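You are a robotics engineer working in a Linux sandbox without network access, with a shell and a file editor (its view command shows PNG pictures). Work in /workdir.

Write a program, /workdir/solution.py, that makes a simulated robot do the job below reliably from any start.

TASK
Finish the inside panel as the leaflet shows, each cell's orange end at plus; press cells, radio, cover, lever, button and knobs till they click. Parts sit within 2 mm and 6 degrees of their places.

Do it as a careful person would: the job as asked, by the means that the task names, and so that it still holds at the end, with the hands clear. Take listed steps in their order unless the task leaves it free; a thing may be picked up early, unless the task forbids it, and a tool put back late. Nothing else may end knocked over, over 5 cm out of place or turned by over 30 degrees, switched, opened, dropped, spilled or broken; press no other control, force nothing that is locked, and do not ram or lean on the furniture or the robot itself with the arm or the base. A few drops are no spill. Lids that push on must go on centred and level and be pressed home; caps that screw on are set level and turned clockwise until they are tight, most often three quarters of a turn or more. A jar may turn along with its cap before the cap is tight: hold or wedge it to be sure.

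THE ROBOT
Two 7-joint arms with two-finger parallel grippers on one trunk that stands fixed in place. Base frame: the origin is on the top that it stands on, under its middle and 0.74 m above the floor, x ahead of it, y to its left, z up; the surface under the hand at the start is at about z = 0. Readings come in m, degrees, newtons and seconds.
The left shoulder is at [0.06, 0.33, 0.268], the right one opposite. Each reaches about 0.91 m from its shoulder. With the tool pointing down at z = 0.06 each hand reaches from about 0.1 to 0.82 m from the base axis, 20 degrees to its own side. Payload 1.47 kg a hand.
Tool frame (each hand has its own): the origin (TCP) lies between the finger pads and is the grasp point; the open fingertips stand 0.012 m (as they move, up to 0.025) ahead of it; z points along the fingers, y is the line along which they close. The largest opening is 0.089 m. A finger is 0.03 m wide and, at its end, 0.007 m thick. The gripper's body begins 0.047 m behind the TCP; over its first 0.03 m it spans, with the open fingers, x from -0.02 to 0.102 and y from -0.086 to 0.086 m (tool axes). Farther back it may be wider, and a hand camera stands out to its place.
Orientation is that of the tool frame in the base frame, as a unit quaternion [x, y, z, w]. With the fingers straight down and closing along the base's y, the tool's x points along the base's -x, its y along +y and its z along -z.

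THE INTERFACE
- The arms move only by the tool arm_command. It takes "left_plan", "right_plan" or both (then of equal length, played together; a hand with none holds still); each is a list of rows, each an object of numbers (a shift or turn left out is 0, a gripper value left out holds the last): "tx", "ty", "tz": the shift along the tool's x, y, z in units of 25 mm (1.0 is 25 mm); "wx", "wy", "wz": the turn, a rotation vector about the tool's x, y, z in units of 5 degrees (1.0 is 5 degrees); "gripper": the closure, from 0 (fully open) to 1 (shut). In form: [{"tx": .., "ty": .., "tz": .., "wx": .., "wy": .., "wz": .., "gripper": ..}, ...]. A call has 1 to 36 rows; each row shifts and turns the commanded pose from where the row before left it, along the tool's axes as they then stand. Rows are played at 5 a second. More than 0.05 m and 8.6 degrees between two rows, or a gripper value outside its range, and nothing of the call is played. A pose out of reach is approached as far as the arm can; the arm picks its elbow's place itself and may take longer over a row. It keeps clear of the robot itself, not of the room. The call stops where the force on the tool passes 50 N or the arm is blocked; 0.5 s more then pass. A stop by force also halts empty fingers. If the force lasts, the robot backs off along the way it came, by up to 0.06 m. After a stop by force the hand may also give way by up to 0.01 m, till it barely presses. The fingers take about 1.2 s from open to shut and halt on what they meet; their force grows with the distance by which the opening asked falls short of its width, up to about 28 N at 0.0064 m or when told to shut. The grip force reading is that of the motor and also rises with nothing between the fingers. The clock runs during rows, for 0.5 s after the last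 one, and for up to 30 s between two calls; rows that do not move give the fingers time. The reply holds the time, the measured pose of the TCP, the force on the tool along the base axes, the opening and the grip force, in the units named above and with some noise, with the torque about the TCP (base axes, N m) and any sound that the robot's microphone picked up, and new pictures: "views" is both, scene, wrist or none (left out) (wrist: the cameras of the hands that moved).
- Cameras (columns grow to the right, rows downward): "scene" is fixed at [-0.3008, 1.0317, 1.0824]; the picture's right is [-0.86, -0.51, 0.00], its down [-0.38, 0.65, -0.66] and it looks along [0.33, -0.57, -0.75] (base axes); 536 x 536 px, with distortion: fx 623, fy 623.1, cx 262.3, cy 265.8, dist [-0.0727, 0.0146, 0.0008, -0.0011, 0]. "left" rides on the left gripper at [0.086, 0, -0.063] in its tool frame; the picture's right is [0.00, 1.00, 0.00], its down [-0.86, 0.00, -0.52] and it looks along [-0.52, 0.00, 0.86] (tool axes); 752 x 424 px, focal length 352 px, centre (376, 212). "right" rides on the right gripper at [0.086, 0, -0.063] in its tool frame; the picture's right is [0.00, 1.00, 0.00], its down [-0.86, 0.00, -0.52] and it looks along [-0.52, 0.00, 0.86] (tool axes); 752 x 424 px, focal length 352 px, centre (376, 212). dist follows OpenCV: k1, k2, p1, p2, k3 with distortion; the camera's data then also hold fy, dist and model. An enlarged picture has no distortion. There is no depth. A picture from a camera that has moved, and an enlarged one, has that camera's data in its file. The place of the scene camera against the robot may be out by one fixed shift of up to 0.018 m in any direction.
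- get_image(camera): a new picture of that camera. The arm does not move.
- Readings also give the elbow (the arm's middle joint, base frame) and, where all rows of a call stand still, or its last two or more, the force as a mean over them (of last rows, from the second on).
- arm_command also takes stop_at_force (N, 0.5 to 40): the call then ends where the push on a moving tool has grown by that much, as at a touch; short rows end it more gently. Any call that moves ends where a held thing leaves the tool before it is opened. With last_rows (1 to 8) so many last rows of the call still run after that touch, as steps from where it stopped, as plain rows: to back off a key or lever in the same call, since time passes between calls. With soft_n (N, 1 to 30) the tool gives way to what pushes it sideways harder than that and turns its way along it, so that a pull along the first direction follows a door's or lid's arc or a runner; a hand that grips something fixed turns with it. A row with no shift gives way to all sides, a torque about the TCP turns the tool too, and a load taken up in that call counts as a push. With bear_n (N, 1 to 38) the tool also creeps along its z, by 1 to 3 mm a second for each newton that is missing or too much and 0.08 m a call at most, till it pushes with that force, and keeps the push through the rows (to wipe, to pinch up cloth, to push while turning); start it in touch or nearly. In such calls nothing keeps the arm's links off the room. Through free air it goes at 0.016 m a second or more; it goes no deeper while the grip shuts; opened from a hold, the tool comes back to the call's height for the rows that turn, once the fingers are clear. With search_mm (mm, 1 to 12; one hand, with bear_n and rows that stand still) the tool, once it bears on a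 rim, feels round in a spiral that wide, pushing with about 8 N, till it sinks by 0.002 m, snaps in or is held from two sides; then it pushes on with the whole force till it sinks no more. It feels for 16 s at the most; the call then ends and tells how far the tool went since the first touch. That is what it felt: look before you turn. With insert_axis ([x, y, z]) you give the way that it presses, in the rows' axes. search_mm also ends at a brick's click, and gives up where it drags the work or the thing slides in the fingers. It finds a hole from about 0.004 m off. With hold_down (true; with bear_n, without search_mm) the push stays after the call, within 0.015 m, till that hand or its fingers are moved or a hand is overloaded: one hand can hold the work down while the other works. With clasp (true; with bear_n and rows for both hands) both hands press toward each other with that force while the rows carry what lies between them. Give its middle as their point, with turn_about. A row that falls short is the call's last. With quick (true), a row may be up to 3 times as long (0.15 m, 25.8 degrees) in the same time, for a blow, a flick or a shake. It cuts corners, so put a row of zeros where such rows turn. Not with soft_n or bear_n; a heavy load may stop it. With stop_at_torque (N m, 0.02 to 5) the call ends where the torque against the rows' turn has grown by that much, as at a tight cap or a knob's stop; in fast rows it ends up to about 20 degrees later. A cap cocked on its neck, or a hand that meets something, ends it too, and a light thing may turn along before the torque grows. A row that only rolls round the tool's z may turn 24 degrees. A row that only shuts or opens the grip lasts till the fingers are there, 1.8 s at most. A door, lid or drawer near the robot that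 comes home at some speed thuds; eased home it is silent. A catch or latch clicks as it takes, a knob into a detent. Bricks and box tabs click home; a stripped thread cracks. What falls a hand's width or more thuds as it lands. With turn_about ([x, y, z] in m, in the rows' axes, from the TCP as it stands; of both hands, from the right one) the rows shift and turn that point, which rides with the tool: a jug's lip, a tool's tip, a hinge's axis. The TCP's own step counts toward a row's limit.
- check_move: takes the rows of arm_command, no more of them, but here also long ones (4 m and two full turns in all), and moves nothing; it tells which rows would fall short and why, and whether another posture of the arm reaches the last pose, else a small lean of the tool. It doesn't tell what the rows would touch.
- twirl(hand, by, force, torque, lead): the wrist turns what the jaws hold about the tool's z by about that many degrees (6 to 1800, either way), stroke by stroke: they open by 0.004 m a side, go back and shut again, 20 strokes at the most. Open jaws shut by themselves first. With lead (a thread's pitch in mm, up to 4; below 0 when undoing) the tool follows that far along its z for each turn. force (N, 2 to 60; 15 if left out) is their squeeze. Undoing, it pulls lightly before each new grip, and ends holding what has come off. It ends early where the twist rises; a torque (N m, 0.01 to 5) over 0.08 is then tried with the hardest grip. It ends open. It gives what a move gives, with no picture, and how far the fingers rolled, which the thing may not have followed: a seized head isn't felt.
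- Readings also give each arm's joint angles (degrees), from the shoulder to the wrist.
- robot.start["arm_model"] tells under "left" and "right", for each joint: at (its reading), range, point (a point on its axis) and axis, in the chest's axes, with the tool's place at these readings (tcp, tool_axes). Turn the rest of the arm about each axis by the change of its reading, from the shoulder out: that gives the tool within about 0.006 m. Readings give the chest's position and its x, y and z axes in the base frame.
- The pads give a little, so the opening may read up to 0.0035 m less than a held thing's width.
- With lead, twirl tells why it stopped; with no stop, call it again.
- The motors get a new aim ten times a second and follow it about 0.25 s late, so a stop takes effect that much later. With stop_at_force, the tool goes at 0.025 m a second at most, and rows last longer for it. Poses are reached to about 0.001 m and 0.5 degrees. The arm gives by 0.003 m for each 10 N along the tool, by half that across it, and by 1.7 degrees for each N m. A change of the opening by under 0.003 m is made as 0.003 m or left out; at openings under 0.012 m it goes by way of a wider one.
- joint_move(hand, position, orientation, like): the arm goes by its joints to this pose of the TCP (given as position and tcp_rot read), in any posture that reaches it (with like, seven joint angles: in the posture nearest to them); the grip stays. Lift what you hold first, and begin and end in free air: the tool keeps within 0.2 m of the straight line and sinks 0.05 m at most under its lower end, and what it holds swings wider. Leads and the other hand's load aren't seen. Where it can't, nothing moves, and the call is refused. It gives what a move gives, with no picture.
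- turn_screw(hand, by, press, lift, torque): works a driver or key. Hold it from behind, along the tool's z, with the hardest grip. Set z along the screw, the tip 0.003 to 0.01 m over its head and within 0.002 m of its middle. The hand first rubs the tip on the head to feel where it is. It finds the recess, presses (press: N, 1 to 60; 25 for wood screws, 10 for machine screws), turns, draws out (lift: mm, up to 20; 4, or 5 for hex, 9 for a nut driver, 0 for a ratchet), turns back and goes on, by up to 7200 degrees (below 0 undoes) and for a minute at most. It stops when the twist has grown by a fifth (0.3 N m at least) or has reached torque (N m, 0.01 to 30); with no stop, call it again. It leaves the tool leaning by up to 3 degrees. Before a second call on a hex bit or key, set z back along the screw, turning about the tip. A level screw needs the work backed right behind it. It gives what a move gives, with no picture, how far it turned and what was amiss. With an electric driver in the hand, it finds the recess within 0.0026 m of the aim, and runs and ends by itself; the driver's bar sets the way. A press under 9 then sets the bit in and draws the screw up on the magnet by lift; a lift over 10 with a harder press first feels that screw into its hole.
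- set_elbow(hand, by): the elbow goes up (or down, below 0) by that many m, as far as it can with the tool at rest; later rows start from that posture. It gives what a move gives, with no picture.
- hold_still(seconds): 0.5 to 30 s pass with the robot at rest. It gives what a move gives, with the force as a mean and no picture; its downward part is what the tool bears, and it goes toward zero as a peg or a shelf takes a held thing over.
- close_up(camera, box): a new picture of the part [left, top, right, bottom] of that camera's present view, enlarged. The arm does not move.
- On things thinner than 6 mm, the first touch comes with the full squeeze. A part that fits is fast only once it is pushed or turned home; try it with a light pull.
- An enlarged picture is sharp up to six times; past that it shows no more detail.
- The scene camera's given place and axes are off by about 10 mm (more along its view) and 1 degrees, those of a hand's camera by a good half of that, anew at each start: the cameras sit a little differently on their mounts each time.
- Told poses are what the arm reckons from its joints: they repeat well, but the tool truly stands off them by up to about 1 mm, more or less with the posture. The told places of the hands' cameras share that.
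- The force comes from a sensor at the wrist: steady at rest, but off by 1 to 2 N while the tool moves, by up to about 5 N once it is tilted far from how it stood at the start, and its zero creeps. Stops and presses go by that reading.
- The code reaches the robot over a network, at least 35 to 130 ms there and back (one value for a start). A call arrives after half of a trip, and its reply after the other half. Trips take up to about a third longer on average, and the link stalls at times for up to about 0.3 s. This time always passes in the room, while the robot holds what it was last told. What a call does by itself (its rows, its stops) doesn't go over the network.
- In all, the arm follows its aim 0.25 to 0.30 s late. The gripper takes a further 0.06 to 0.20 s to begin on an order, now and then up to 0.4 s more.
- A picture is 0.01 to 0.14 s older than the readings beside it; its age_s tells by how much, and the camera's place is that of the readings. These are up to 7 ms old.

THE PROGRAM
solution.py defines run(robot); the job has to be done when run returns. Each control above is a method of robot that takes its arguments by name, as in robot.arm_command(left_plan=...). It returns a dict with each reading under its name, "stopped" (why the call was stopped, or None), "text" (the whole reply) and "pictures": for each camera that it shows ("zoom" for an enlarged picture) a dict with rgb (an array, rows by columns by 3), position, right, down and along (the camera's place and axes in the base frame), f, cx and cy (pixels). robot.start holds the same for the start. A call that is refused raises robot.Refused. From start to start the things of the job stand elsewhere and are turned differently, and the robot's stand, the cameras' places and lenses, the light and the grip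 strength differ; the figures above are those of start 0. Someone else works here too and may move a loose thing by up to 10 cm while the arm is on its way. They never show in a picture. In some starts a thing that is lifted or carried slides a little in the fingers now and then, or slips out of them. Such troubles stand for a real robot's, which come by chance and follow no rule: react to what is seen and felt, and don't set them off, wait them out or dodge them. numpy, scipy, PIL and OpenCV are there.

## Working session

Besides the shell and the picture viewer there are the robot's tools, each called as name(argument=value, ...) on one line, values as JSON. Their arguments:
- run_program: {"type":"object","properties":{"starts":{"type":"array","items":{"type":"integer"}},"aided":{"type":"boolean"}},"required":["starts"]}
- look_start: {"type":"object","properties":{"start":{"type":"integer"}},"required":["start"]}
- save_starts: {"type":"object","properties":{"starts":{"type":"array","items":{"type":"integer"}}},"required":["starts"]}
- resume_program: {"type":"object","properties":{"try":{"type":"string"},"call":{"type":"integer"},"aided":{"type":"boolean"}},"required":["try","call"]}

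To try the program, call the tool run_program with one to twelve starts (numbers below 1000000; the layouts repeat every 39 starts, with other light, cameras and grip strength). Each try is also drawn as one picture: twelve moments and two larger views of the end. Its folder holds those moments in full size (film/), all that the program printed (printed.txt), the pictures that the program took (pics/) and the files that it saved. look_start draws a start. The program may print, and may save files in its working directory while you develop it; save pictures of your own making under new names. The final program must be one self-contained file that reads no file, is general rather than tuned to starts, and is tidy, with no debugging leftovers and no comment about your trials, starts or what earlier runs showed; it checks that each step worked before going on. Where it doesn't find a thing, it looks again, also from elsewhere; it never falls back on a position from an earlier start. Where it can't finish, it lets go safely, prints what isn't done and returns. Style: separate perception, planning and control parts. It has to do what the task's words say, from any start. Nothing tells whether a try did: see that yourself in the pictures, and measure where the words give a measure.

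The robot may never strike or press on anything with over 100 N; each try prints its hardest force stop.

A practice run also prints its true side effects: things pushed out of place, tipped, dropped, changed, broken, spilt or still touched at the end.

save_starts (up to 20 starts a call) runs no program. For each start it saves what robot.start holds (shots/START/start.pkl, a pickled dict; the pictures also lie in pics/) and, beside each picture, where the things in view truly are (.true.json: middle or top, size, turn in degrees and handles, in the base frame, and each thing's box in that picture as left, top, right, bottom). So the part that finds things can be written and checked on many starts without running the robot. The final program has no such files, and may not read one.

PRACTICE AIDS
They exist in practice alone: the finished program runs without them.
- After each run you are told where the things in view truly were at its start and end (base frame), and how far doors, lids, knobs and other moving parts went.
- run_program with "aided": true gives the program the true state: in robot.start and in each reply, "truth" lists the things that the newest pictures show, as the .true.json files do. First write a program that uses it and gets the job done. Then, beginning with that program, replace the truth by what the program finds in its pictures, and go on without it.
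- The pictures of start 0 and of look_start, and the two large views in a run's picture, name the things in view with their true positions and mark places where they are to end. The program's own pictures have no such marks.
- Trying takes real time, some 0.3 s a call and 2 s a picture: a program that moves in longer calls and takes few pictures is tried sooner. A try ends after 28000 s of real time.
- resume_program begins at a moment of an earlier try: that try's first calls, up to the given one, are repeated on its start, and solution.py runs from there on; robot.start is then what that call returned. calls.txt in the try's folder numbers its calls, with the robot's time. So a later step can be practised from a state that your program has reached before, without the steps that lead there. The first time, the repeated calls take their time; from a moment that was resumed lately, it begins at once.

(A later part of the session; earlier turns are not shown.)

```bash
cd /workdir; cat src/d3_moves.py; cat dev/dbg.py; cat dev/lg.sh
```

```text
# ======================================================================================
# Planning: which hand takes a part, how, and whether it passes it to the other
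# ======================================================================================

APPROACH, LIFT, HOVER = 60.0, 55.0, 30.0
EXCHANGE_COST = 7.0


@dataclass(eq=False)
class Stand:
    """One hand at the part: where the part is, and the arm's posture before it goes straight there."""
    hand: str
    grip: Grip
    part: np.ndarray
    opened: float
    before: np.ndarray = None
    rest: np.ndarray = None     # the posture of the other arm meanwhile
    cost: float = 0.0
    short: float = 0.0          # how far above its seat the fingers have to let the part go
    rise: float = LIFT          # how much of a lift goes straight up; the rest goes back along the fingers

    @property
    def tool(self):
        return self.part @ self.grip.tool

    def lift(self, tool):
        """The poses through which the part is lifted."""
        raised = shift(z=self.rise) @ tool
        return [raised, raised @ shift(z=self.rise - LIFT)]


class Planner:
    def __init__(self, world):
        self.world = world
        self.refused = []       # (hand, tool pose) that turned out not to work

    def rests(self, hand):
        """Postures in which an idle arm is out of the way, the usual one first."""
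        swing = SIDE[hand] * self.world.arms[hand].sense
        return np.array([[swing * out, -8, 0, 108, 0, 64, 0] for out in (85, 35, 105)], float)

    def on_tool(self, hand, gap=None):
        load = self.world.loads[hand]
        balls = hand_balls(self.world.gaps[hand] if gap is None else gap)
        return np.r_[balls, load_balls(load.kind, load.in_tool)] if load else balls

    def space(self, hand, others=None, gap=None):
        """The room of an arm while the other stands as it does, or in one of the given postures."""
        other = OTHER[hand]
        others = self.world.postures[other][None] if others is None else others
        return Space(self.world.arms[hand], self.on_tool(hand, gap), self.world.things + self.world.bounds,
                     self.world.arms[other].balls(others, self.on_tool(other)))

    def allowed(self, hand, tool):
        return not any(hand == whose and all(np.less(apart(tool, bad), (12, 10))) for whose, bad in self.refused)

    def reachable(self, hand, stands, way, aloft=False):
        """Those of the stands that the arm can take up along way(stand), its last pose coming first."""
        foot = self.world.arms[hand].foot
        stands = [stand for stand in stands if norm(stand.tool[:2, 3] - foot[:2]) < 900 and self.allowed(hand, stand.tool)]
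        if not stands:
            return []
        rests = self.rests(OTHER[hand])
        space = self.space(hand, rests, max(stand.opened for stand in stands))
        upheaval = 0.5 + (6 if self.world.loads[hand] else 0.5) * space.crowds(self.world.postures[hand])
        bother = np.arange(len(rests)) / 4 + upheaval * [not self.world.stands_in(OTHER[hand], rest, 8) for rest in rests]
        found = zip(stands, *space.stands([way(stand) for stand in stands], aloft, bother))
        done = [replace(stand, hand=hand, before=path[-1], rest=rests[rest], cost=stand.cost + cost)
                for stand, path, cost, rest in found if cost < np.inf]
        return sorted(done, key=lambda stand: stand.cost)

    def take_options(self, thing, grips):
        """The grips whose fingertips have room at the part as it lies, as stands, the most promising first."""
        relief = Relief(self.world.besides(thing), finger_room=1)
        tools = thing.pose @ np.array([grip.tool for grip in grips])
        tilts = tilt_of(-tools[:, :3, 2])
        usable = (tilts < 65) & relief.may_admit(tools, np.array([grip.width for grip in grips]))
        by_a_foot = any(norm(thing.middle - arm.foot) < 150 for arm in self.world.arms.values())
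        rise = LIFT if not by_a_foot else 15 if thing.kind in (CELL, SPINDLE) else 5
        stands = [Stand('', grips[k], thing.pose, 0.0, cost=grips[k].cost + tilts[k] / 20 + (tilts[k] / 45) ** 4, rise=rise)
                  for k in np.flatnonzero(usable)]
        return relief, sorted(stands, key=lambda stand: stand.cost)

    def takes(self, relief, options, hands, wanted=lambda stand: True, batch=16):
        """Yields lists of stands in which the hands can take the part, one stand for each way of turning the tool."""
        seen, found = set(), []
        for stand in options:
            key = (stand.grip.tool[:3, :3] * 5).round().astype(int).tobytes()
            if key in seen:
                continue
            width = stand.grip.width
            by = next((by for by in (14, 9, 5) if relief.admits(stand.tool, width, wider(width, by), APPROACH)), 0)
            if by and wanted(stand):
                seen.add(key)
                found.append(replace(stand, opened=wider(width, by), cost=stand.cost + 6 / by))
            if len(found) == batch:
                yield [taken for hand in hands for taken in self.reachable(hand, found, self.way_to_take)]
                found = []
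        yield [taken for hand in hands for taken in self.reachable(hand, found, self.way_to_take)]

    @staticmethod
    def way_to_take(stand):
        return [stand.tool, *stand.lift(stand.tool), stand.tool @ shift(z=-APPROACH)]

    def put_options(self, kind, seat, grips):
        """For each grip the stands in which the fingertips have room when the part is about to go home."""
        relief = Relief(self.world.things, finger_room=0)
        held, widths = np.array([grip.tool for grip in grips]), np.array([grip.width for grip in grips])
        options = {}
        for part in seat @ kind.turns[::3 if kind is BUTTON else 1]:
            tools = shift(z=kind.loose[-1]) @ part @ held
            tilts = tilt_of(-tools[:, :3, 2])
            for k in np.flatnonzero((tilts < 47) & relief.may_admit(tools, widths)):
                cost = grips[k].cost + tilts[k] / 7 + (tilts[k] / 33) ** 4
                options.setdefault(grips[k], []).append(Stand('', grips[k], part, wider(widths[k], 4), cost=cost))
        return relief, options

    @staticmethod
    def lowest(kind, relief, stand):
        """The stand with the lowest height at which the hand has room to let the part go, or None."""
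        for short in kind.loose:
            if relief.admits(shift(z=short) @ stand.tool, stand.grip.width, stand.opened, 30):
                return replace(stand, short=short, cost=stand.cost + (short - kind.loose[0]) / 2)
        return None

    def puts(self, kind, relief, stands, hand):
        stands = [stand for stand in (self.lowest(kind, relief, stand) for stand in stands) if stand]
        return self.reachable(hand, stands, lambda stand: [shift(z=z) @ stand.tool for z in (stand.short, kind.lead + HOVER)])

    def best_puts(self, kind, relief, options, hand, count=10):
        """The best stands at the seat for one hand, with grips that differ."""
        stands = sorted(itertools.chain(*options.values()), key=lambda stand: stand.cost)
        found = {}
        for k in range(0, min(len(stands), 480), 60):
            for stand in self.puts(kind, relief, stands[k:k + 60], hand):
                found.setdefault(stand.grip, stand)
            if len(found) >= count:
                break
        return sorted(found.values(), key=lambda stand: stand.cost)[:3 * count]

    def plan_take(self, thing, seat):
        """The stand in which to take a part so that it can reach its seat, or None."""
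        kind, grips = thing.kind, grips_of(thing.kind)
        relief, options = self.take_options(thing, grips)
        at_seat, put_options = self.put_options(kind, seat, grips)
        best = None
        direct = sorted((stand for stand in options if stand.grip in put_options),
                        key=lambda stand: stand.cost + min(put.cost for put in put_options[stand.grip]))
        for takes in itertools.islice(self.takes(relief, direct, OTHER, lambda stand: any(
                self.lowest(kind, at_seat, put) for put in put_options[stand.grip])), 8):
            for hand in OTHER:
                mine = {take.grip: take for take in takes if take.hand == hand}
                for put in self.puts(kind, at_seat, [put for grip in mine for put in put_options[grip]], hand):
                    cost = mine[put.grip].cost + put.cost
                    if not best or cost < best.cost:
                        best = replace(mine[put.grip], cost=cost)
            if best:
                break
        if best and best.cost < 2 * grips[0].cost + EXCHANGE_COST + 4:
            return best
        for hand in OTHER:
            for put in self.best_puts(kind, at_seat, put_options, OTHER[hand])[:12]:
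                worth = [stand for stand in options if not best or stand.cost + put.cost + EXCHANGE_COST < best.cost]
                for takes in itertools.islice(self.takes(relief, worth[:1500], [hand],
                                                         lambda stand: side_by_side(stand.grip, put.grip)), 4):
                    cost = takes[0].cost + put.cost + EXCHANGE_COST if takes else np.inf
                    if cost < (best.cost if best else np.inf):
                        best = replace(takes[0], cost=cost)
                    if takes:
                        break
        return best or next((min(takes, key=lambda stand: stand.cost)
                             for takes in self.takes(relief, options, OTHER) if takes), None)

    def plan_put(self, hand, seat):
        """The stand in which this hand brings its load to the seat, or None."""
        load = self.world.loads[hand]
        grip = Grip(inverse(load.in_tool), load.width)
        relief, options = self.put_options(load.kind, seat, [grip])
        return next(iter(self.puts(load.kind, relief, options.get(grip, []), hand)), None)

    def plan_exchange(self, hand, seat):
        """Two stands, the giver's and the taker's, that bring the load nearer to its seat; or None."""
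        load, other = self.world.loads[hand], OTHER[hand]
        giving, grips = Grip(inverse(load.in_tool), load.width), grips_of(load.kind)
        relief, options = self.put_options(load.kind, seat, grips)
        beside = {grip: options[grip] for grip in list(options)[:600] if side_by_side(giving, grip)}
        meetings = (self.meeting(hand, giving, put.grip) for put in self.best_puts(load.kind, relief, beside, other)[:6])
        return next(filter(None, meetings), None)

    def meeting(self, hand, giving, taking):
        """Where in the air two hands can hold a part together."""
        other, random = OTHER[hand], np.random.default_rng(len(self.refused))
        parts = np.tile(np.eye(4), (6000, 1, 1))
        parts[:, :3, :3] = Rotation.random(len(parts), random_state=random).as_matrix()
        parts[:, :3, 3] = random.uniform((200, -200, 130), (360, 200, 300), (len(parts), 3))
        ease = sum((parts @ grip.tool)[:, :3, 2] @ (0.3, -0.8 * SIDE[whose], -1)
                   for whose, grip in ((hand, giving), (other, taking)))
        parts = parts[np.argsort(-ease)[:150]]
        paths, costs = {}, parts[:, 2, 3] / 100
        for whose, grip in ((hand, giving), (other, taking)):
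            space = self.space(whose, self.rests(OTHER[whose])[:1], wider(grip.width, 10))
            ways = [[part @ grip.tool, part @ grip.tool @ shift(z=-APPROACH)] for part in parts]
            paths[whose], cost, _ = space.stands(ways, hand_too=True)
            costs = costs + np.where([self.allowed(whose, way[0]) for way in ways], cost, np.inf)
        for k in np.argsort(costs)[:np.isfinite(costs).sum()]:
            balls = [self.world.arms[whose].balls(paths[whose][k][:1], hand_balls(FULL_GAP)) for whose in (hand, other)]
            if all(ball_gap(centres[:, links < 7], radii[links < 7], *rest[:2]) > 40
                   for (centres, radii, links), rest in (balls, balls[::-1])):
                return (Stand(hand, giving, parts[k], wider(giving.width, 8), paths[hand][k][0], self.rests(other)[0]),
                        Stand(other, taking, parts[k], wider(taking.width, 8), paths[other][k][1]))
        return None

    def plan_set_down(self, hand):
        """The stand in which to lay the load on a free place of the mat that both hands reach well, or None."""
        load = self.world.loads[hand]
        kind, grip = load.kind, Grip(inverse(load.in_tool), load.width)
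        relief, opened = Relief(self.world.things, finger_room=3), wider(load.width, 8)
        room = ndimage.distance_transform_edt(relief.heights[::5, ::5] == 0) * 5
        places = [place for place in lattice((100, -450, 0), (520, 450, 0), 30)
                  if cv2.pointPolygonTest(self.world.table.astype(np.float32), tuple(place[:2]), True) > 90]

        def unease(place):
            crowding = max(0, kind.shape.radius + 60 - room[tuple(relief.cell(place) // 5)])
            return crowding * 10 + sum(abs(norm(place - arm.foot) - 420) for arm in self.world.arms.values())

        stands = []
        for place, rest, spin in itertools.product(sorted(places, key=unease)[:12:4], resting_poses(kind), kind.turns):
            tilt = tilt_of(-(rest @ spin @ grip.tool)[:3, 2])
            cost = unease(place) / 100 + tilt / 15 + tilt_of(rest[:3, 2]) / 90
            stands += [Stand('', grip, shift(*place) @ turn(Z, yaw) @ rest @ spin, opened, cost=cost)
                       for yaw in range(0, 360, 45) if tilt < 65]
        for short in (0, 3, 8, 15):
            fitting = (replace(stand, short=short) for stand in sorted(stands, key=lambda stand: stand.cost)
                       if relief.admits(shift(z=short) @ stand.tool, load.width, opened))
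            if found := self.reachable(hand, list(itertools.islice(fitting, 120)), lambda stand: [
                    stand.tool, stand.tool @ shift(z=-APPROACH), shift(z=LIFT) @ stand.tool]):
                return found[0]
        return None

    def handiest(self, stands, way, aloft=False):
        """The stand that either hand takes up most easily from where it is, or None."""
        found = [stand for hand in OTHER if not self.world.loads[hand] for stand in self.reachable(hand, stands, way, aloft)]
        return min(found, default=None, key=lambda stand: stand.cost + norm(
            (stand.before - self.world.postures[stand.hand]) * JOINT_WEIGHTS) / 80)

    def plan_press(self, thing):
        """The stand in which the shut fingertips, or if they lean an edge of them, rest on a part that is home; or None."""
        relief = Relief(self.world.besides(thing), finger_room=0)
        under = carry(thing.pose, lattice((-4, -4, 0), (4, 4, 0), 1))[:, :2]
        top = max(solid.roof(thing.pose, under).max() for solid in thing.shape.solids)
        over = pose(np.r_[thing.pose[:2, 3], top], self.world.housing.pose[:3, :3])
        skews = (0, 20, -20) if thing.kind is CELL else (0, 30, -30, 60, -60, 90)    # tips along a cell would slide off it
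        for leans in ((0,), (10, -10), (20, -20), (32, -32)):
            stands = [Stand('', Grip(turn(Z, across + skew) @ DOWN @ turn(X, lean)
                                     @ shift(0, -7 * np.sign(lean), -tip_reach(0)), 0), over, 0.0, cost=abs(skew) / 45)
                      for across in (90, -90) for skew in skews for lean in leans]
            stands = [stand for stand in stands if relief.admits(shift(z=1) @ stand.tool, 0, 0)] or stands
            if found := self.handiest(stands, lambda stand: [stand.tool, shift(z=thing.kind.loose[-1] + HOVER) @ stand.tool]):
                return found
        return None

    def in_sight(self, patch, eye):
        """Whether nothing known stands between a camera and the patch."""
        points = np.r_[patch.corners[patch.corners[:, 2] > 0], [patch.middle]]
        return not any(thing.shape.hides(carry(inverse(thing.pose), points), carry(inverse(thing.pose), eye), -8).any()
                       for thing in self.world.things if thing.shape in (MAST, ARM_FOOT, EASEL)
                       and thing.shape.distance(carry(inverse(thing.pose), points)).min() > 8)

    def plan_look(self, patch):
        """A stand with a slanting view of the patch, from another side than before; or None."""
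        stands = []
        for heading, lean, distance in itertools.product(range(0, 360, 30), (5, -10, 20), (260, 360)):
            tool = shift(*patch.middle) @ turn(Z, heading) @ DOWN @ turn(Y, lean) @ shift(*-carry(CAMERA, distance * Z))
            eye = carry(tool, CAMERA[:3, 3])
            side = unit((eye - patch.middle)[:2])
            cost = sum(10 * max(0, side @ look) for look in patch.looks) - 14 * abs(side @ patch.toward)
            if self.in_sight(patch, eye):
                stands.append(Stand('', Grip(tool, FULL_GAP), np.eye(4), FULL_GAP,
                                    cost=cost + abs(lean - 5) / 10 + distance / 70))
        return self.handiest(stands, lambda stand: [stand.tool], aloft=True)

    def plan_overview(self, hand, bearing):
        """The stand from which a hand's camera looks down on a sector of the table, or None."""
        over = shift(*self.world.arms[hand].foot) @ turn(Z, bearing * SIDE[hand]) @ shift(420, 0, 440)
        tool = over @ turn(Y, 13) @ turn(Z, -90) @ turn(X, 180) @ inverse(CAMERA)
        stand = Stand(hand, Grip(tool, FULL_GAP), np.eye(4), FULL_GAP)
        return next(iter(self.reachable(hand, [stand], lambda stand: [tool], aloft=True)), None)
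# ---- debugging hooks (dev only) ----
import pickle,time,builtins,traceback,os
np.set_printoptions(precision=1,suppress=True,linewidth=200,legacy='1.25')
_LOG=open('log.txt','w');_S={'n':0,'job':None,'calls':0}
def log(*a):
    j=_S['job'];builtins.print(f"[{_S['calls']} {j.rig.readings.get('clock') if j else 0}]",*a,file=_LOG,flush=True)
def print(*a,**k):
    log('PRINT',*a)
    if str(a[0]).startswith('Trying'): _S['again']=_S.get('again',0)+1
    else: builtins.print(f"[{_S['calls']}, {_S.get('again',0)} retries]",*a,flush=True)
_SH={k.name:k.shape for k in STEPS}|dict(HOUSING=HOUSING,FIXTURE=FIXTURE,EASEL=EASEL,PARTS_BOARD=PARTS_BOARD,CELL_BOARD=CELL_BOARD,MAST=MAST,ARM_FOOT=ARM_FOOT,POCKET_WALLS=POCKET_WALLS,PEGS=PEGS,AHEAD=AHEAD)
_KD={k.name:k for k in STEPS}
def _nm(s): return next((k for k,v in _SH.items() if v is s),None)
def _draw(view,shape,T,im=None,col=(0,255,0)):
    if im is None: im=(255*(view.rgb/255.)**.6).astype(np.uint8)[:,:,::-1].copy()
    i,rim=shape.seen_from(carry(inverse(T),view.eye));P=carry(T,shape.points[i]);P=P[~view.blocked(P)]
    for u in view.project(P).round().astype(int):
        if 0<=u[0]<im.shape[1] and 0<=u[1]<im.shape[0]: im[u[1],u[0]]=col
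    return im
def _save(tag,view,items,extra=None):
    im=None
    for (shape,T),c in zip(items,((0,255,0),(0,0,255),(255,0,255))): im=_draw(view,shape,T,im,c)
    if im is None: im=(255*(view.rgb/255.)**.6).astype(np.uint8)[:,:,::-1].copy()
    name=f"v{_S['calls']:04d}_{tag}".replace(' ','_');cv2.imwrite(name+'.jpg',im,[1,92])
    bl=[(_nm(s) or ('finger',float(s.high[1])),T) for s,T in view.blockers]
    pickle.dump(dict(rgb=cv2.imencode('.png',view.rgb)[1],tool=view.tool,pose=view.pose,focal=view.focal,centre=view.centre,blockers=bl,foreign=None if view.foreign is None else cv2.imencode('.png',np.nan_to_num(view.foreign*200,nan=255).astype(np.uint8))[1],taken=None if view.taken is None else cv2.imencode('.png',view.taken.astype(np.uint8))[1],items=[(_nm(s),T) for s,T in items],state=_state(),extra=extra),open(name+'.pkl','wb'))
def _state():
    j=_S['job'];W=j.world
    return dict(things=[('patch',t.pose,t.size,t.hues,t.looks,t.shape.high-t.shape.low,t.suspect and t.suspect.name,t.stray) if isinstance(t,Patch) else (_nm(t.shape),t.pose,t.seat,t.leaning,t.proud) for t in W.things],table=W.table,
        loads={h:l and (l.kind.name,l.in_tool,l.width,l.sound) for h,l in W.loads.items()},mounts=j.rig.mounts,ms=j.scout.mount_support,postures=dict(W.postures),gaps=dict(W.gaps),surveys=j.scout.surveys,refused=j.planner.refused)
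def _restore(W,s):
    W.things=[]
    for t in s['things']:
        if t[0]=='patch': p=Patch(t[1],t[5][:2],t[3]);p.looks=t[4];p.suspect,p.stray=(_KD.get(t[6]),t[7]) if len(t)>7 else (None,False);W.things.append(p)
        else: W.things.append(Thing(_SH[t[0]],t[1],_KD.get(t[0]),*t[2:]))
    W.table=s['table'];W.loads={h:l and Load(_KD[l[0]],*l[1:]) for h,l in s['loads'].items()}
def _wrap(owner,name,after=None,before=None):
    f=getattr(owner,name) if owner else globals()[name]
    def g(*a,**k):
        if before: before(*a,**k)
        t=time.process_time();r=f(*a,**k)
        if after: after(r,time.process_time()-t,*a,**k)
        return r
    setattr(owner,name,g) if owner else globals().__setitem__(name,g)
_note=Rig.note
def _n(s,reply):
    _note(s,reply)
    if _S['job']: _S['calls']+=1
Rig.note=_n
_call=Rig.call
def _c(s,control,aims=(),**a):
    try: r=_call(s,control,aims,**a)
    except Setback as e: log('  !!',control,e);raise
    if control in('get_image','close_up'): return r
    h=a.get('hand') or ('left' if 'left_plan' in a else 'right');rows=a.get(h+'_plan',[])
    what=control if control!='arm_command' else (f"grip {rows[0]['gripper']:.2f}" if 'gripper' in rows[0] else f"rows{len(rows)} "+' '.join(f'{k}={v}' for k,v in a.items() if not k.endswith('plan') and k!='insert_axis'))
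    log('   ',h[0],what,'p',s.tool(h)[:3,3],'e',s.tool(h)[:3,3]-s.aims[h][:3,3],'gap',round(s.world.gaps[h],1),'F',s.force(h),(r['stopped'] or '')[:(90 if 'stop_at_force' not in a else 18)],r.get('heard') or '',(r['stopped'] or '')[90:300] if 'search_mm' in a or 'stop_at_force' not in a else '')
    return r
Rig.call=_c
def _cs(r,t,*a):
    _S['calls']+=CHECKS_COUNT
    if not r: log('  cannot slide')
CHECKS_COUNT=1
_wrap(Rig,'can_slide',_cs)
def _st(st): return None if st is None else f"{st.hand} cost {st.cost:.1f} tilt {tilt_of(-st.tool[:3,2]):.0f} w {st.grip.width:.1f} open {st.opened:.0f} short {st.short} grip {untwist(st.grip.tool)}"
for _name in('plan_take','plan_put','plan_set_down','plan_press','plan_look'):
    _wrap(Planner,_name,lambda r,t,*a,_name=_name,**k:log(' ',_name,f'{t:.0f}s',_st(r)))
_wrap(Planner,'plan_exchange',lambda r,t,*a:log('  plan_exchange',f'{t:.0f}s',r and (_st(r[0]),_st(r[1]),r[0].part[:3,3])))
_wrap(None,'find_mount',lambda r,t,*a:log('  mount',untwist(inverse(CAMERA)@r[0]),round(r[1],2)))
_wrap(Scout,'survey',lambda r,t,s,*a,**k:(log('SURVEY',f'{t:.0f}s',[(_nm(x.shape),x.pose[:2,3].round().tolist()) for x in s.world.furniture[3:]],[(p.pose[:2,3].round().tolist(),p.size.round().tolist()) for p in s.world.patches])))
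def _rec(r,t,view,patch,kinds,furn):
    log('  recognise',f'{t:.0f}s',patch.pose[:2,3],patch.size,[k.name for k in kinds],'->',r and (r.kind.name,round(r.quality,2),r.leaning,carry(r.pose,r.kind.shape.middle),round(float(tilt_of(r.pose[:3,2]))),r.kind.badge and round(float(badge_evidence(view,r.kind,r.pose)),1)))
    _save('rec_'+(r.kind.name if r else 'none'),view,[(r.kind.shape,r.pose)] if r else [],dict(patch=(patch.pose,patch.size,patch.hues),kinds=[k.name for k in kinds]))
_wrap(None,'recognise',_rec)
def _sea(r,t,views,patch,kind,world):
    log('  search',f'{t:.0f}s',patch.pose[:3,3],patch.size,kind.name,'->',r and (round(r.quality,2),carry(r.pose,r.kind.shape.middle),round(float(tilt_of(r.pose[:3,2]))),kind.badge and [round(float(badge_evidence(v,kind,r.pose)),1) for v in views]))
    for k,v in enumerate(views): _save(f'sea{k}_'+kind.name,v,[(kind.shape,r.pose)] if r else [],dict(patch=(patch.pose,patch.size,patch.hues,patch.stray,len(patch.looks)),kind=kind.name))
_wrap(None,'search',_sea)
_wrap(Scout,'look_round',lambda r,t,s,h,p:log('  look round',p in s.world.things,[(q.pose[:2,3].round().tolist(),q.size.round().tolist()) for q in s.world.patches if q.stray]))
def _conf(r,t,view,thing):
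    m=match(view,thing.kind,thing.pose if r is None else r,(.1,)*6,.3)
    log('  confirm',thing.kind.name,None if r is None else untwist(inverse(shift(*thing.middle))@r@inverse(thing.pose)@shift(*thing.middle)),round(m.quality,2),r is not None and carry(r,thing.shape.middle));_save('pre_'+thing.kind.name,view,[(thing.shape,thing.pose if r is None else r)],dict(pose=thing.pose,leaning=thing.leaning))
_wrap(None,'confirm',_conf)
def _inh(r,t,view,tool,load,slack=1):
    f=fit_shape([(view,load.kind.shape)],tool@r,(.05,)*6,reach=.3);c=shift(z=20)
    log('  in hand',load.kind.name,untwist(inverse(c)@r@inverse(load.in_tool)@c),'sup',round(f.support,2),round(f.outline,2));_save('in_'+load.kind.name,view,[(load.kind.shape,tool@r)],dict(tool=tool,in_tool=load.in_tool,width=load.width,slack=slack))
_wrap(None,'find_in_hand',_inh)
def _sock(r,t,views,housing,seat,base=None):
    f=[round(fit_shape([(v,HOUSING)],r[0],(.02,)*6,reach=.3).support,2) for v in views]
    log('  socket housing moved',untwist(inverse(housing@seat)@r[0]@seat),'sup',f,'base',untwist(inverse(r[0]@seat)@r[1]),'at',r[1][:3,3])
    for k,v in enumerate(views): _save(f'sock{k}',v,[(HOUSING,r[0])],dict(housing=housing,seat=seat))
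_wrap(None,'find_socket',_sock)
_wrap(Fitter,'lower',lambda r,t,*a:log('  lowered to',round(r,2)))
_wrap(Fitter,'press',lambda r,t,s,thing:log('  pressed; clicks',s.rig.clicks-s.earlier_clicks))
def _adv(s,kind):
    log('ADVANCE',kind.name);pickle.dump(_state(),open(f"s{_S['calls']:04d}.pkl",'wb'))
_wrap(Job,'advance',before=_adv)
_init=Job.__init__
def _i(s,robot):
    if RESUME and 'arm_model' not in robot.start: robot.start.update({k:v for k,v in pickle.load(open('/workdir/shots/0/start.pkl','rb')).items() if k not in robot.start})
    _init(s,robot);_S['job']=s
Job.__init__=_i
RESUME=None
if os.path.exists('/workdir/dev/resume.txt'):
    RESUME=open('/workdir/dev/resume.txt').read().strip() or None
if RESUME:
    def _gb(s):
        st=pickle.load(open(RESUME,'rb'));_restore(s.world,st);s.rig.mounts=st['mounts'];s.scout.mount_support=st['ms'];s.scout.surveys=st['surveys'];_S['calls']=int(RESUME[-8:-4])
    Job.get_bearings=_gb
_run=run
def run(robot):
    t=time.time()
    try: _run(robot)
    except BaseException: log(traceback.format_exc());raise
    finally: print('end clock',_S['job'].rig.readings.get('clock'),'cpu',round(time.process_time()),'wall',round(time.time()-t))
#!/bin/bash
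# usage: lg.sh rundir [from call] [to call] [all]  -> condensed log
awk -v a=${2:-0} -v b=${3:-99999} -v all=${4:-0} '{n=substr($1,2)+0; if(n>=a&&n<=b){ if(all|| $0 !~ /\]     [lr] / || $0 ~ /stopped|snap|thud/) print substr($0,1,210)}}' /workdir/runs/$1/log.txt | uniq | awk '!(seen[$0]++>1)'
```

```bash
cd /workdir; dev/lg.sh 032_start190 44 200 0 | cut -c1-190; dev/lg.sh 032_start190 48 56 1 | cut -c1-150
```

```text
[46 87.2]   confirm radio [0.  0.6 0.  0.  0.1 0. ] 0.92 [159.8  38.8   4.9]
[51 94.9]   in hand radio [-0.  -0.2 -0.   0.   1.7 -0. ] sup 0.86 0.86
[51 94.9] ADVANCE radio
[51 94.9]   plan_put 0s None
[51 94.9]   plan_exchange 4s ('right cost 0.0 tilt 54 w 28.1 open 36 short 0.0 grip [ -0.  -21.   -2.3 -70.5 -70.3 -68.6]', 'left cost 0.0 tilt 48 w 10.0 open 18 short 0.0 grip [ -0.    0.  
[54 104.5]   !! joint_move the radio slipped out of the fingers
[54 104.5] PRINT Trying again: the radio slipped out of the fingers.
[54 104.5] ADVANCE radio
[55 104.5]   look round False [([71.0, 11.0], [22.0, 30.0]), ([142.0, 49.0], [34.0, 34.0])]
[55 104.5]   plan_look 1s right cost 3.8 tilt 5 w 88.8 open 89 short 0.0 grip [104.8  11.  179.4 179.8  -0.    7.9]
[59 109.5]   look round True [([71.0, 11.0], [22.0, 30.0]), ([142.0, 49.0], [34.0, 34.0])]
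[61 109.5]   look round True [([71.0, 11.0], [22.0, 30.0]), ([142.0, 49.0], [34.0, 34.0])]
[62 109.5]   plan_look 1s right cost 5.2 tilt 5 w 88.8 open 89 short 0.0 grip [  71.    88.7  269.3 -124.7 -124.7   -5.4]
[64 113.2]   search 10s [71. 11.  0.] [22. 30.] radio -> None
[64 113.2]   plan_look 0s right cost 3.7 tilt 5 w 88.8 open 89 short 0.0 grip [ 142.3   82.9  179.4 -124.7 -124.7   -5.4]
[66 125.0]   search 6s [142.3  49.1   0. ] [33.5 34.2] radio -> (0.87, array([142.2,  51.1,   5. ]), 90, [0.0, 0.0])
[66 125.0]   plan_look 1s right cost 6.1 tilt 20 w 88.8 open 89 short 0.0 grip [  79.4   15.8  182.6   41.5 -155.1    7.3]
[69 136.0]   search 49s [71. 11.  0.] [22. 30.] radio -> None
[69 136.0]   plan_look 1s right cost -9.9 tilt 5 w 88.8 open 89 short 0.0 grip [ 113.    32.2  179.4   45.3 -169.2    2. ]
[71 167.1]   search 6s [142.3  49.1   0. ] [33.5 34.2] radio -> (0.91, array([141.1,  51. ,   5. ]), 90, [0.0, 0.0])
[71 167.1]   plan_look 0s left cost 4.2 tilt 5 w 88.8 open 89 short 0.0 grip [ 436.5  437.2  179.4 -172.5  -46.2   -7.5]
[75 182.8]   recognise 5s [407.3 420.3] [27.5 30.2] ['radio', 'thumb knob'] -> ('thumb knob', 0.82, False, array([407.5, 419.3,  13.1]), 0, None)
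[75 182.8]   plan_look 1s left cost 4.0 tilt 5 w 88.8 open 89 short 0.0 grip [ 217.9  559.3  179.4 -153.6  -88.7   -6.7]
[77 190.0]   recognise 9s [201. 530.] [24. 26.] ['thumb knob', 'button', 'privacy knob', 'radio'] -> ('button', 0.95, False, array([200.9, 529.9,   7.3]), 0, None)
[77 190.0]   plan_look 1s left cost 4.0 tilt 5 w 88.8 open 89 short 0.0 grip [ 315.3  437.9  179.4 -172.5  -46.2   -7.5]
[79 200.6]   recognise 5s [286. 421.] [22. 24.] ['privacy knob', 'button'] -> ('privacy knob', 0.92, False, array([287. , 418.2,  14.6]), 120, None)
[79 200.6]   plan_look 1s left cost 5.3 tilt 10 w 88.8 open 89 short 0.0 grip [ 256.3 -169.6  165.1  151.1   87.3  -13.2]
[82 210.1]   recognise 4s [ 218.8 -234.5] [17.5 52.4] ['cell', 'cassette'] -> ('cell', 1.04, False, array([ 221.3, -233. ,   12. ]), 0, 2.0)
[82 210.1]   plan_look 1s left cost 5.7 tilt 10 w 88.8 open 89 short 0.0 grip [ 267.4 -241.1  165.1  170.8   45.8  -14.9]
[84 216.8]   recognise 4s [ 202.5 -278.5] [17.7 51.8] ['cell', 'cassette'] -> ('cell', 1.04, False, array([ 205. , -277.8,   11.9]), 0, 2.0)
[85 216.8]   recognise 4s [ 238.6 -188.7] [18. 50.] ['cell', 'cassette'] -> ('cell', 0.99, False, array([ 237.9, -188.3,   12.1]), 0, 2.0)
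[85 216.8]   plan_look 0s left cost 6.7 tilt 10 w 88.8 open 89 short 0.0 grip [ 308.9 -253.3  240.5  170.8   45.8  -14.9]
[87 228.4]   recognise 5s [ 187.2 -323.6] [18.8 52.1] ['cell', 'cassette'] -> ('cell', 1.03, False, array([ 188.6, -322.7,   12.1]), 0, 2.0)
[87 228.4]   plan_look 1s left cost 3.7 tilt 5 w 88.8 open 89 short 0.0 grip [398.3   4.1 179.4 172.5 -46.2   7.5]
[89 236.3]   recognise 4s [369.  21.] [38. 38.] ['cassette'] -> ('cassette', 0.9, False, array([368.3,  21. ,   8.9]), 0, None)
[89 236.3]   plan_look 1s left cost 3.8 tilt 5 w 88.8 open 89 short 0.0 grip [333.3 233.1 179.4 172.5 -46.2   7.5]
[91 242.9]   recognise 2s [304. 250.] [ 4. 24.] ['spindle'] -> None
[91 242.9]   plan_look 1s left cost 4.0 tilt 5 w 88.8 open 89 short 0.0 grip [ 320.9  279.3  179.4 -153.6  -88.7   -6.7]
[93 248.1]   recognise 14s [304. 250.] [ 4. 24.] ['spindle', 'button', 'thumb knob', 'cell', 'privacy knob', 'radio', 'cassette'] -> ('radio', 0.64, True, array([305.2, 239. ,  13.8]), 78, 0
[93 248.1]   search 15s [304. 250.   0.] [ 4. 24.] radio -> None
[93 248.1]   plan_look 1s left cost 4.0 tilt 5 w 88.8 open 89 short 0.0 grip [ 287.1  220.7  179.4   87.8 -152.1    3.8]
[95 281.9]   recognise 2s [304. 250.] [ 4. 24.] ['radio'] -> ('radio', 0.62, True, array([297.2, 234.1,  20.6]), 93, -1.0)
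[95 281.9]   search 52s [304. 250.   0.] [ 4. 24.] radio -> None
[112 332.1] SURVEY 6s [('EASEL', [587.0, -23.0]), ('FIXTURE', [271.0, 51.0]), ('HOUSING', [271.0, 51.0]), ('PARTS_BOARD', [280.0, 367.0]), ('CELL_BOARD', [214.0, -257.0])] [([90.0, 70.0], [6
[112 332.1]   plan_look 0s left cost 4.2 tilt 5 w 88.8 open 89 short 0.0 grip [ 437.3  436.9  179.4 -172.5  -46.2   -7.5]
[116 345.3]   recognise 6s [408. 420.] [28. 28.] ['radio', 'thumb knob', 'button'] -> ('thumb knob', 0.82, False, array([407.6, 419.1,  13.1]), 0, None)
[116 345.3]   plan_look 0s left cost 4.0 tilt 5 w 88.8 open 89 short 0.0 grip [ 217.9  558.3  179.4 -153.6  -88.7   -6.7]
[118 353.6]   recognise 8s [201. 529.] [26. 26.] ['thumb knob', 'button', 'radio', 'privacy knob'] -> ('button', 0.92, False, array([201.1, 529.7,   7.3]), 0, None)
[118 353.6]   plan_look 1s left cost 4.0 tilt 5 w 88.8 open 89 short 0.0 grip [ 316.3  436.9  179.4 -172.5  -46.2   -7.5]
[120 364.9]   recognise 7s [287. 420.] [24. 26.] ['privacy knob', 'thumb knob'] -> ('privacy knob', 0.91, False, array([287. , 418.2,  14.6]), 120, None)
[120 364.9]   plan_look 1s right cost 5.8 tilt 10 w 88.8 open 89 short 0.0 grip [ 277.1 -278.4  165.1 -179.3    0.    15.7]
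[124 379.2]   recognise 5s [ 202.2 -278.4] [17.7 52.4] ['cell', 'cassette'] -> ('cell', 1.01, False, array([ 205.4, -278.6,   12.1]), 0, 2.0)
[125 379.2]   recognise 4s [ 220.7 -233.6] [17.6 49.4] ['cell', 'cassette'] -> ('cell', 0.98, False, array([ 221.6, -233.1,   12.1]), 0, 2.0)
[125 379.2]   plan_look 1s right cost 3.7 tilt 5 w 88.8 open 89 short 0.0 grip [ 399.3   37.9  179.4 -172.5  -46.2   -7.5]
[127 391.7]   recognise 5s [370.  21.] [36. 38.] ['cassette'] -> ('cassette', 0.89, False, array([369.6,  20.9,   9. ]), 0, None)
[127 391.7]   plan_look 1s right cost 6.7 tilt 10 w 88.8 open 89 short 0.0 grip [ 307.7 -255.   240.5  170.8   45.8  -14.9]
[129 399.4]   recognise 5s [ 185.9 -325.3] [19.  53.8] ['cell', 'cassette'] -> ('cell', 1.04, False, array([ 189.3, -324. ,   12.2]), 0, 2.0)
[130 399.4]   recognise 5s [ 239.4 -189.2] [18.  50.1] ['cell', 'cassette'] -> ('cell', 0.98, False, array([ 238. , -188.9,   12.2]), 0, 2.0)
[130 399.4]   plan_look 1s right cost 4.8 tilt 5 w 88.8 open 89 short 0.0 grip [310.8 251.  179.4 179.8  -0.    7.9]
[133 415.6]   recognise 3s [277. 251.] [ 6. 22.] ['spindle', 'button'] -> ('spindle', 0.66, False, array([287.7, 239.5,  10.5]), 90, None)
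[133 415.6]   plan_look 1s right cost 4.2 tilt 5 w 88.8 open 89 short 0.0 grip [ 300.7  -57.6  214.4 -172.5  -46.2   -7.5]
[136 423.6]   look round True [([271.0, -74.0], [25.0, 28.0]), ([271.0, -9.0], [25.0, 28.0]), ([271.0, 51.0], [25.0, 28.0]), ([270.0, 111.0], [25.0, 28.0]), ([270.0, 176.0], [25.0, 28.0]), (
[138 423.6]   look round True [([271.0, -74.0], [25.0, 28.0]), ([271.0, -9.0], [25.0, 28.0]), ([271.0, 51.0], [25.0, 28.0]), ([270.0, 111.0], [25.0, 28.0]), ([270.0, 176.0], [25.0, 28.0]), (
[140 423.6]   look round True [([271.0, -74.0], [25.0, 28.0]), ([271.0, -9.0], [25.0, 28.0]), ([271.0, 51.0], [25.0, 28.0]), ([270.0, 111.0], [25.0, 28.0]), ([270.0, 176.0], [25.0, 28.0]), (
[141 423.6]   plan_look 1s right cost 3.7 tilt 5 w 88.8 open 89 short 0.0 grip [ 287.3  139.8  214.4 -153.6  -88.7   -6.7]
[143 427.7]   look round True [([271.0, -74.0], [25.0, 28.0]), ([271.0, -9.0], [25.0, 28.0]), ([271.0, 51.0], [25.0, 28.0]), ([270.0, 111.0], [25.0, 28.0]), ([270.0, 176.0], [25.0, 28.0]), (
[145 427.7]   look round True [([271.0, -74.0], [25.0, 28.0]), ([271.0, -9.0], [25.0, 28.0]), ([271.0, 51.0], [25.0, 28.0]), ([270.0, 111.0], [25.0, 28.0]), ([270.0, 176.0], [25.0, 28.0]), (
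[146 427.7]   plan_look 1s right cost 3.7 tilt 5 w 88.8 open 89 short 0.0 grip [ 391.8 -176.8  179.4 -172.5  -46.2   -7.5]
[148 431.6]   look round True [([271.0, -74.0], [25.0, 28.0]), ([271.0, -9.0], [25.0, 28.0]), ([271.0, 51.0], [25.0, 28.0]), ([270.0, 111.0], [25.0, 28.0]), ([270.0, 176.0], [25.0, 28.0]), (
[149 431.6]   plan_look 1s right cost 3.8 tilt 5 w 88.8 open 89 short 0.0 grip [ 254.5  -45.2  214.4  -87.8 -152.1   -3.8]
[151 435.6]   search 22s [271.4 -74.5  35. ] [25. 28.] radio -> None
[151 435.6]   plan_look 1s right cost 3.8 tilt 5 w 88.8 open 89 short 0.0 grip [ 254.1   19.8  214.4  -87.8 -152.1   -3.8]
[153 459.9]   search 22s [271.   -9.5  35. ] [25. 28.] radio -> None
[153 459.9]   plan_look 1s right cost 3.8 tilt 5 w 88.8 open 89 short 0.0 grip [ 253.8   79.8  214.4  -87.8 -152.1   -3.8]
[155 483.9]   search 23s [270.7  50.5  35. ] [25. 28.] radio -> None
[155 483.9]   plan_look 1s right cost 3.8 tilt 5 w 88.8 open 89 short 0.0 grip [ 241.1  127.4  214.4  -45.3 -169.2   -2. ]
[157 509.4]   search 20s [270.4 110.5  35. ] [25. 28.] radio -> None
[157 509.4]   plan_look 1s right cost 3.8 tilt 5 w 88.8 open 89 short 0.0 grip [ 236.2  175.5  214.4   -0.  -175.    -0. ]
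[159 531.9]   search 21s [270.  175.5  35. ] [25. 28.] radio -> None
[159 531.9]   plan_look 1s right cost 3.8 tilt 5 w 88.8 open 89 short 0.0 grip [ 333.2 -176.8  179.4  -45.3 -169.2   -2. ]
[161 555.4]   search 17s [ 362.5 -193.7    0. ] [102.8 237.9] radio -> None
[161 555.4]   plan_look 1s right cost 4.3 tilt 5 w 88.8 open 89 short 0.0 grip [ 242.1  -91.4  214.4   45.3 -169.2    2. ]
[163 574.9]   search 110s [271.4 -74.5  35. ] [25. 28.] radio -> (0.6, array([297.4, -58.7,  50.4]), 21, [1.0, -0.6])
[163 574.9]   plan_look 1s right cost 3.7 tilt 5 w 88.8 open 89 short 0.0 grip [ 354.5 -134.6  179.4   -0.  -175.    -0. ]
[165 606.2]   recognise 11s [ 388.3 -134.6] [ 70.2 101. ] ['cover', 'carrier'] -> ('carrier', 0.92, False, array([ 385.8, -132.2,   10.3]), 0, -0.8)
[165 606.2]   plan_take 1s right cost 7.8 tilt 21 w 10.0 open 24 short 0.0 grip [ -0.    0.   37.9   0.  180.    0. ]
[169 624.3]   confirm radio [ 0.1 -0.8 -5.7  0.2  3.4 -0.1] 0.83 [297.5 -59.4  44.8]
[169 624.3] PRINT Trying again: the radio lies a little otherwise than it seemed.
[169 624.3] ADVANCE radio
[169 624.3]   plan_take 1s right cost 7.8 tilt 18 w 10.0 open 24 short 0.0 grip [ -0.    0.   37.9   0.  180.    0. ]
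[172 626.9]   confirm radio [1.1 3.6 0.8 0.6 2.7 0.3] 0.83 [298.6 -55.8  45.5]
[172 626.9] PRINT Trying again: the radio lies a little otherwise than it seemed.
[172 626.9] ADVANCE radio
[172 626.9]   plan_take 1s right cost 7.6 tilt 15 w 10.0 open 24 short 0.0 grip [ -0.    0.   37.9   0.  180.    0. ]
[175 629.4]   confirm radio [ 1.2  3.9  0.2 -0.6  2.9 -0.2] 0.86 [299.8 -51.9  45.7]
[175 629.4] PRINT Trying again: the radio lies a little otherwise than it seemed.
[175 629.4] ADVANCE radio
[175 629.4]   plan_take 1s right cost 7.1 tilt 12 w 10.0 open 24 short 0.0 grip [ -0.    0.   37.9   0.  180.    0. ]
[178 631.7]   confirm radio [ 1.9  1.1  2.8 -0.2 -1.4 -0. ] 0.81 [301.7 -50.7  48.5]
[178 631.7] PRINT Trying again: the radio lies a little otherwise than it seemed.
[178 631.7] ADVANCE radio
[178 631.7]   plan_take 1s right cost 7.2 tilt 14 w 10.0 open 24 short 0.0 grip [ -0.    0.   37.9   0.  180.    0. ]
[181 634.0]   confirm radio [-0.5  1.7  0.5  0.  -0.3 -0. ] 0.8 [301.2 -49.1  49. ]
[186 643.0] PRINT Trying again: the fingers missed the radio.
[186 643.0] ADVANCE radio
[187 643.0]   look round True [([301.0, -49.0], [25.0, 28.0]), ([319.0, -247.0], [35.0, 110.0])]
[188 643.0]   plan_look 1s right cost 3.7 tilt 5 w 88.8 open 89 short 0.0 grip [ 348.4 -230.5  179.4 -172.5  -46.2   -7.5]
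[191 647.3]   look round True [([301.0, -49.0], [25.0, 28.0]), ([319.0, -247.0], [35.0, 110.0])]
[192 647.3]   plan_look 1s right cost 3.8 tilt 5 w 88.8 open 89 short 0.0 grip [334.9 -49.1 214.4 179.8  -0.    7.9]
[194 650.4]   search 22s [301.1 -49.1  35. ] [25.  28.3] radio -> None
[194 650.4]   plan_look 1s right cost 3.8 tilt 5 w 88.8 open 89 short 0.0 grip [ 319.2 -281.2  179.4  124.7 -124.7    5.4]
[196 675.3]   search 17s [ 319.2 -247.4    0. ] [ 35.  110.1] radio -> None
[196 675.3]   plan_look 1s right cost 3.7 tilt 5 w 88.8 open 89 short 0.0 grip [ 301.1  -82.9  214.4  124.7 -124.7    5.4]
[198 694.9]   search 106s [301.1 -49.1  35. ] [25.  28.3] radio -> None
[198 694.9]   plan_look 1s right cost 3.8 tilt 5 w 88.8 open 89 short 0.0 grip [ 302.3 -218.2  179.4  -87.8 -152.1   -3.8]
[200 730.4]   search 66s [ 319.2 -247.4    0. ] [ 35.  110.1] radio -> None
[48 91.1]     r rows9 stop_at_force=6 p [147.8  49.1  26. ] e [-0.1  0.7  0.1] gap 41.8 F [ 0.1 -0.5  0.3]   
[49 92.7]     r grip 1.00 p [148.1  48.5  26.1] e [0.2 0.1 0.2] gap 28.1 F [ 0.4 -0.4  0. ]   
[50 94.9]     r rows8  p [147.9  49.   81. ] e [-0.2  0.5 -0.1] gap 28.1 F [ 0.4  0.  -0.2]   
[51 94.9]   in hand radio [-0.  -0.2 -0.   0.   1.7 -0. ] sup 0.86 0.86
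[51 94.9] ADVANCE radio
[51 94.9]   plan_put 0s None
[51 94.9]   plan_exchange 4s ('right cost 0.0 tilt 54 w 28.1 open 36 short 0.0 grip [ -0.  -21.   -2.3 -70.5 -70.3 -68.6]', 'left cost 0.0 tilt 48 w 1
[52 100.5]     r joint_move p [147.9  49.8 131.7] e [-0.2  0.5  0.7] gap 28.1 F [ 0.3 -0.1  0.6]   
[54 104.5]   !! joint_move the radio slipped out of the fingers
[54 104.5] PRINT Trying again: the radio slipped out of the fingers.
[54 104.5] ADVANCE radio
[55 104.5]   look round False [([71.0, 11.0], [22.0, 30.0]), ([142.0, 49.0], [34.0, 34.0])]
[55 104.5]   plan_look 1s right cost 3.8 tilt 5 w 88.8 open 89 short 0.0 grip [104.8  11.  179.4 179.8  -0.    7.9]
[56 107.3]     r grip 0.00 p [165.8  39.  127. ] e [-0.4  0.1 -0.1] gap 88.8 F [0.2 0.2 0. ]   
```

```bash
cd /workdir; cat dev/lib.py; ls runs/032_start190 | head -80 | tr '\n' ' '
```

```text
import pickle,glob,sys,os,time
for _f in sorted(glob.glob('/workdir/src/*.py')): exec(compile(open(_f).read(),_f,'exec'))
np.set_printoptions(precision=2,suppress=True,linewidth=170)
def loadp(f): return pickle.load(open(f,'rb'))
def draw(view,shape,T,im=None,col=(0,255,0),sc=1,gamma=.7):
    if im is None:
        im=(255*(view.rgb/255.)**gamma).astype(np.uint8)[:,:,::-1].copy()
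        if sc!=1: im=cv2.resize(im,None,fx=sc,fy=sc,interpolation=cv2.INTER_CUBIC)
    i,rim=shape.seen_from(carry(inverse(T),view.eye));P=carry(T,shape.points[i]);P=P[~view.blocked(P)]
    for u in (view.project(P)+.5)*sc-.5:
        u=np.round(u).astype(int)
        if 0<=u[0]<im.shape[1] and 0<=u[1]<im.shape[0]: im[u[1],u[0]]=col
    return im
def tile(ims,cols,out='/workdir/dev/m1.png'):
    H=max(i.shape[0] for i in ims);W=max(i.shape[1] for i in ims);rows=-(-len(ims)//cols)
    M=np.zeros((rows*H,cols*W,3),np.uint8)
    for k,im in enumerate(ims): M[k//cols*H:k//cols*H+im.shape[0],k%cols*W:k%cols*W+im.shape[1]]=im
    cv2.imwrite(out,M)
def label(im,t): cv2.putText(im,str(t),(3,14),0,.45,(0,255,255),1);return im
def vload(f):
    d=loadp(f if f.endswith('pkl') else glob.glob(f+'*.pkl')[0]);v=View.__new__(View)
    v.tool,v.pose,v.focal,v.centre,v.rgb=d['tool'],d['pose'],d['focal'],d['centre'],d['rgb'];v.size=np.array(v.rgb.shape[1::-1])
    v.hand=d['hand'];v.readings=d['readings']
    v.blockers=[(finger_shape(round(1000*d['readings'][v.hand+'_finger_gap'])),v.tool)];return v
def refine(fn,p,V,Ts,fixed=(),rounds=4,spread=(1,1,1,.25,.25,.25),first=2.5):
    p=dict(p);S=fn(p);keys=[k for k in p if k not in fixed]
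    def merit(S,sg):
        tot=0;n=0
        for v,T in zip(V,Ts):
            e=edge_evidence(v,S,T,T,1.2,900)
            if e: tot+=(e[2]*np.exp(-.5*(e[1]/np.hypot(sg,.5*e[3])[:,None])**2)).max(1).mean();n+=1
        return tot/n
    for r in range(rounds):
        Ts=[fit_shape([(v,S)],T,spread,frame=T@shift(*S.middle),reach=first if r==0 else .8).pose for v,T in zip(V,Ts)]
        for k in keys:
            st=[.5,.25,.12,.06][r];sg=[.25,.15,.1,.08][r]
            c=[p[k]+d*st for d in((0,-1,1,-2,2)+((-3,3,-4,4,-6,6) if r==0 else ())) if p[k]+d*st>0 or p[k]<=0]
            m=[merit(fn({**p,k:x}),sg) for x in c];m[0]+=.0015
            p[k]=c[int(np.argmax(m))]
        S=fn(p)
    print({k:round(v,2) for k,v in p.items()},round(merit(S,.1),2));print('   ',[untwist(T).round(1).tolist() for T in Ts])
    return [draw(v,S,T,gamma=.55) for v,T in zip(V,Ts)]
def sload(n):
    d=loadp(glob.glob(f'/workdir/runs/*_start{n}/survey.pkl')[-1])
    for r in d['recs']+d['cal']:
        for p in [r['pic']]+[z['pic'] for z in r.get('zooms',[])]: p['rgb']=cv2.imdecode(p['rgb'],1)
    return d
SURVEYS=[39,43,45,47,48,50,52,57,61,64,69,70,73,76]
def survey(n):
    d=sload(n);M=loadp('/workdir/dev/mounts.pkl')[n];W=World(d['start']);views=[];T={}
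    for r in d['recs']:
        v=View(r['pic'],r['tcp'],M[r['hand']]);v.hand=r['hand'];v.gap=r['gap'];v.postures=r['postures'];views.append(v);v.blockers=[(finger_shape(round(r['gap'])),v.tool)]
        v.zooms=[]
        for z in r['zooms']:
            w=View(z['pic'],r['tcp'],M[r['hand']]);w.name=z['name'];w.middle=z['middle'];w.blockers=[(finger_shape(round(r['gap'])),w.tool)];v.zooms.append(w)
        for t in r['truth']: T[t['name'],tuple(np.round(t.get('centre',[0])[:2],2))]=t
    return W,views,list(T.values())
def _dbg():
    s=open('/workdir/dev/dbg.py').read();g=globals()
    exec(s[s.index('_SH='):s.index('def _draw')],g);exec(s[s.index('def _restore'):s.index('def _wrap')],g)
def wload(f):
    """world+planner from a state or view pickle"""
    _dbg();d=loadp(glob.glob(f)[0]);s=d.get('state',d);W=World(loadp('/workdir/shots/0/start.pkl'));_restore(W,s);W.postures=s['postures'];W.gaps=s['gaps'];P=Planner(W);P.refused=s['refused']
    if 'rgb' not in d: return W,P
    v=View.__new__(View);v.tool,v.pose,v.focal,v.centre,v.rgb=d['tool'],d['pose'],d['focal'],d['centre'],cv2.imdecode(d['rgb'],1);v.size=np.array(v.rgb.shape[1::-1])
    v.blockers=[(_SH[n] if isinstance(n,str) else finger_shape(round(2*(n[1]-18))),T) for n,T in d['blockers']]
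    if d.get('foreign') is not None:
        v.foreign=cv2.imdecode(d['foreign'],0).astype(np.float32);v.foreign=np.where(v.foreign==255,np.nan,v.foreign/200).astype(np.float32);v.taken=cv2.imdecode(d['taken'],0).astype(np.float32)
    return W,P,v,d
calls.txt film film.png log.txt pics printed.txt s0035.pkl s0051.pkl s0054.pkl s0169.pkl s0172.pkl s0175.pkl s0178.pkl s0186.pkl s0281.pkl s0382.pkl solution.py v0037_rec_radio.jpg v0037_rec_radio.pkl v0039_rec_radio.jpg v0039_rec_radio.pkl v0041_rec_lever.jpg v0041_rec_lever.pkl v0046_pre_radio.jpg v0046_pre_radio.pkl v0051_in_radio.jpg v0051_in_radio.pkl v0064_sea0_radio.jpg v0064_sea0_radio.pkl v0064_sea1_radio.jpg v0064_sea1_radio.pkl v0066_sea0_radio.jpg v0066_sea0_radio.pkl v0066_sea1_radio.jpg v0066_sea1_radio.pkl v0069_sea0_radio.jpg v0069_sea0_radio.pkl v0069_sea1_radio.jpg v0069_sea1_radio.pkl v0071_sea0_radio.jpg v0071_sea0_radio.pkl v0071_sea1_radio.jpg v0071_sea1_radio.pkl v0075_rec_thumb_knob.jpg v0075_rec_thumb_knob.pkl v0077_rec_button.jpg v0077_rec_button.pkl v0079_rec_privacy_knob.jpg v0079_rec_privacy_knob.pkl v0082_rec_cell.jpg v0082_rec_cell.pkl v0084_rec_cell.jpg v0084_rec_cell.pkl v0085_rec_cell.jpg v0085_rec_cell.pkl v0087_rec_cell.jpg v0087_rec_cell.pkl v0089_rec_cassette.jpg v0089_rec_cassette.pkl v0091_rec_none.jpg v0091_rec_none.pkl v0093_rec_radio.jpg v0093_rec_radio.pkl v0093_sea0_radio.jpg v0093_sea0_radio.pkl v0093_sea1_radio.jpg v0093_sea1_radio.pkl v0095_rec_radio.jpg v0095_rec_radio.pkl v0095_sea0_radio.jpg v0095_sea0_radio.pkl v0095_sea1_radio.jpg v0095_sea1_radio.pkl v0116_rec_thumb_knob.jpg v0116_rec_thumb_knob.pkl v0118_rec_button.jpg v0118_rec_button.pkl v0120_rec_privacy_knob.jpg v0120_rec_privacy_knob.pkl v0124_rec_cell.jpg 
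```

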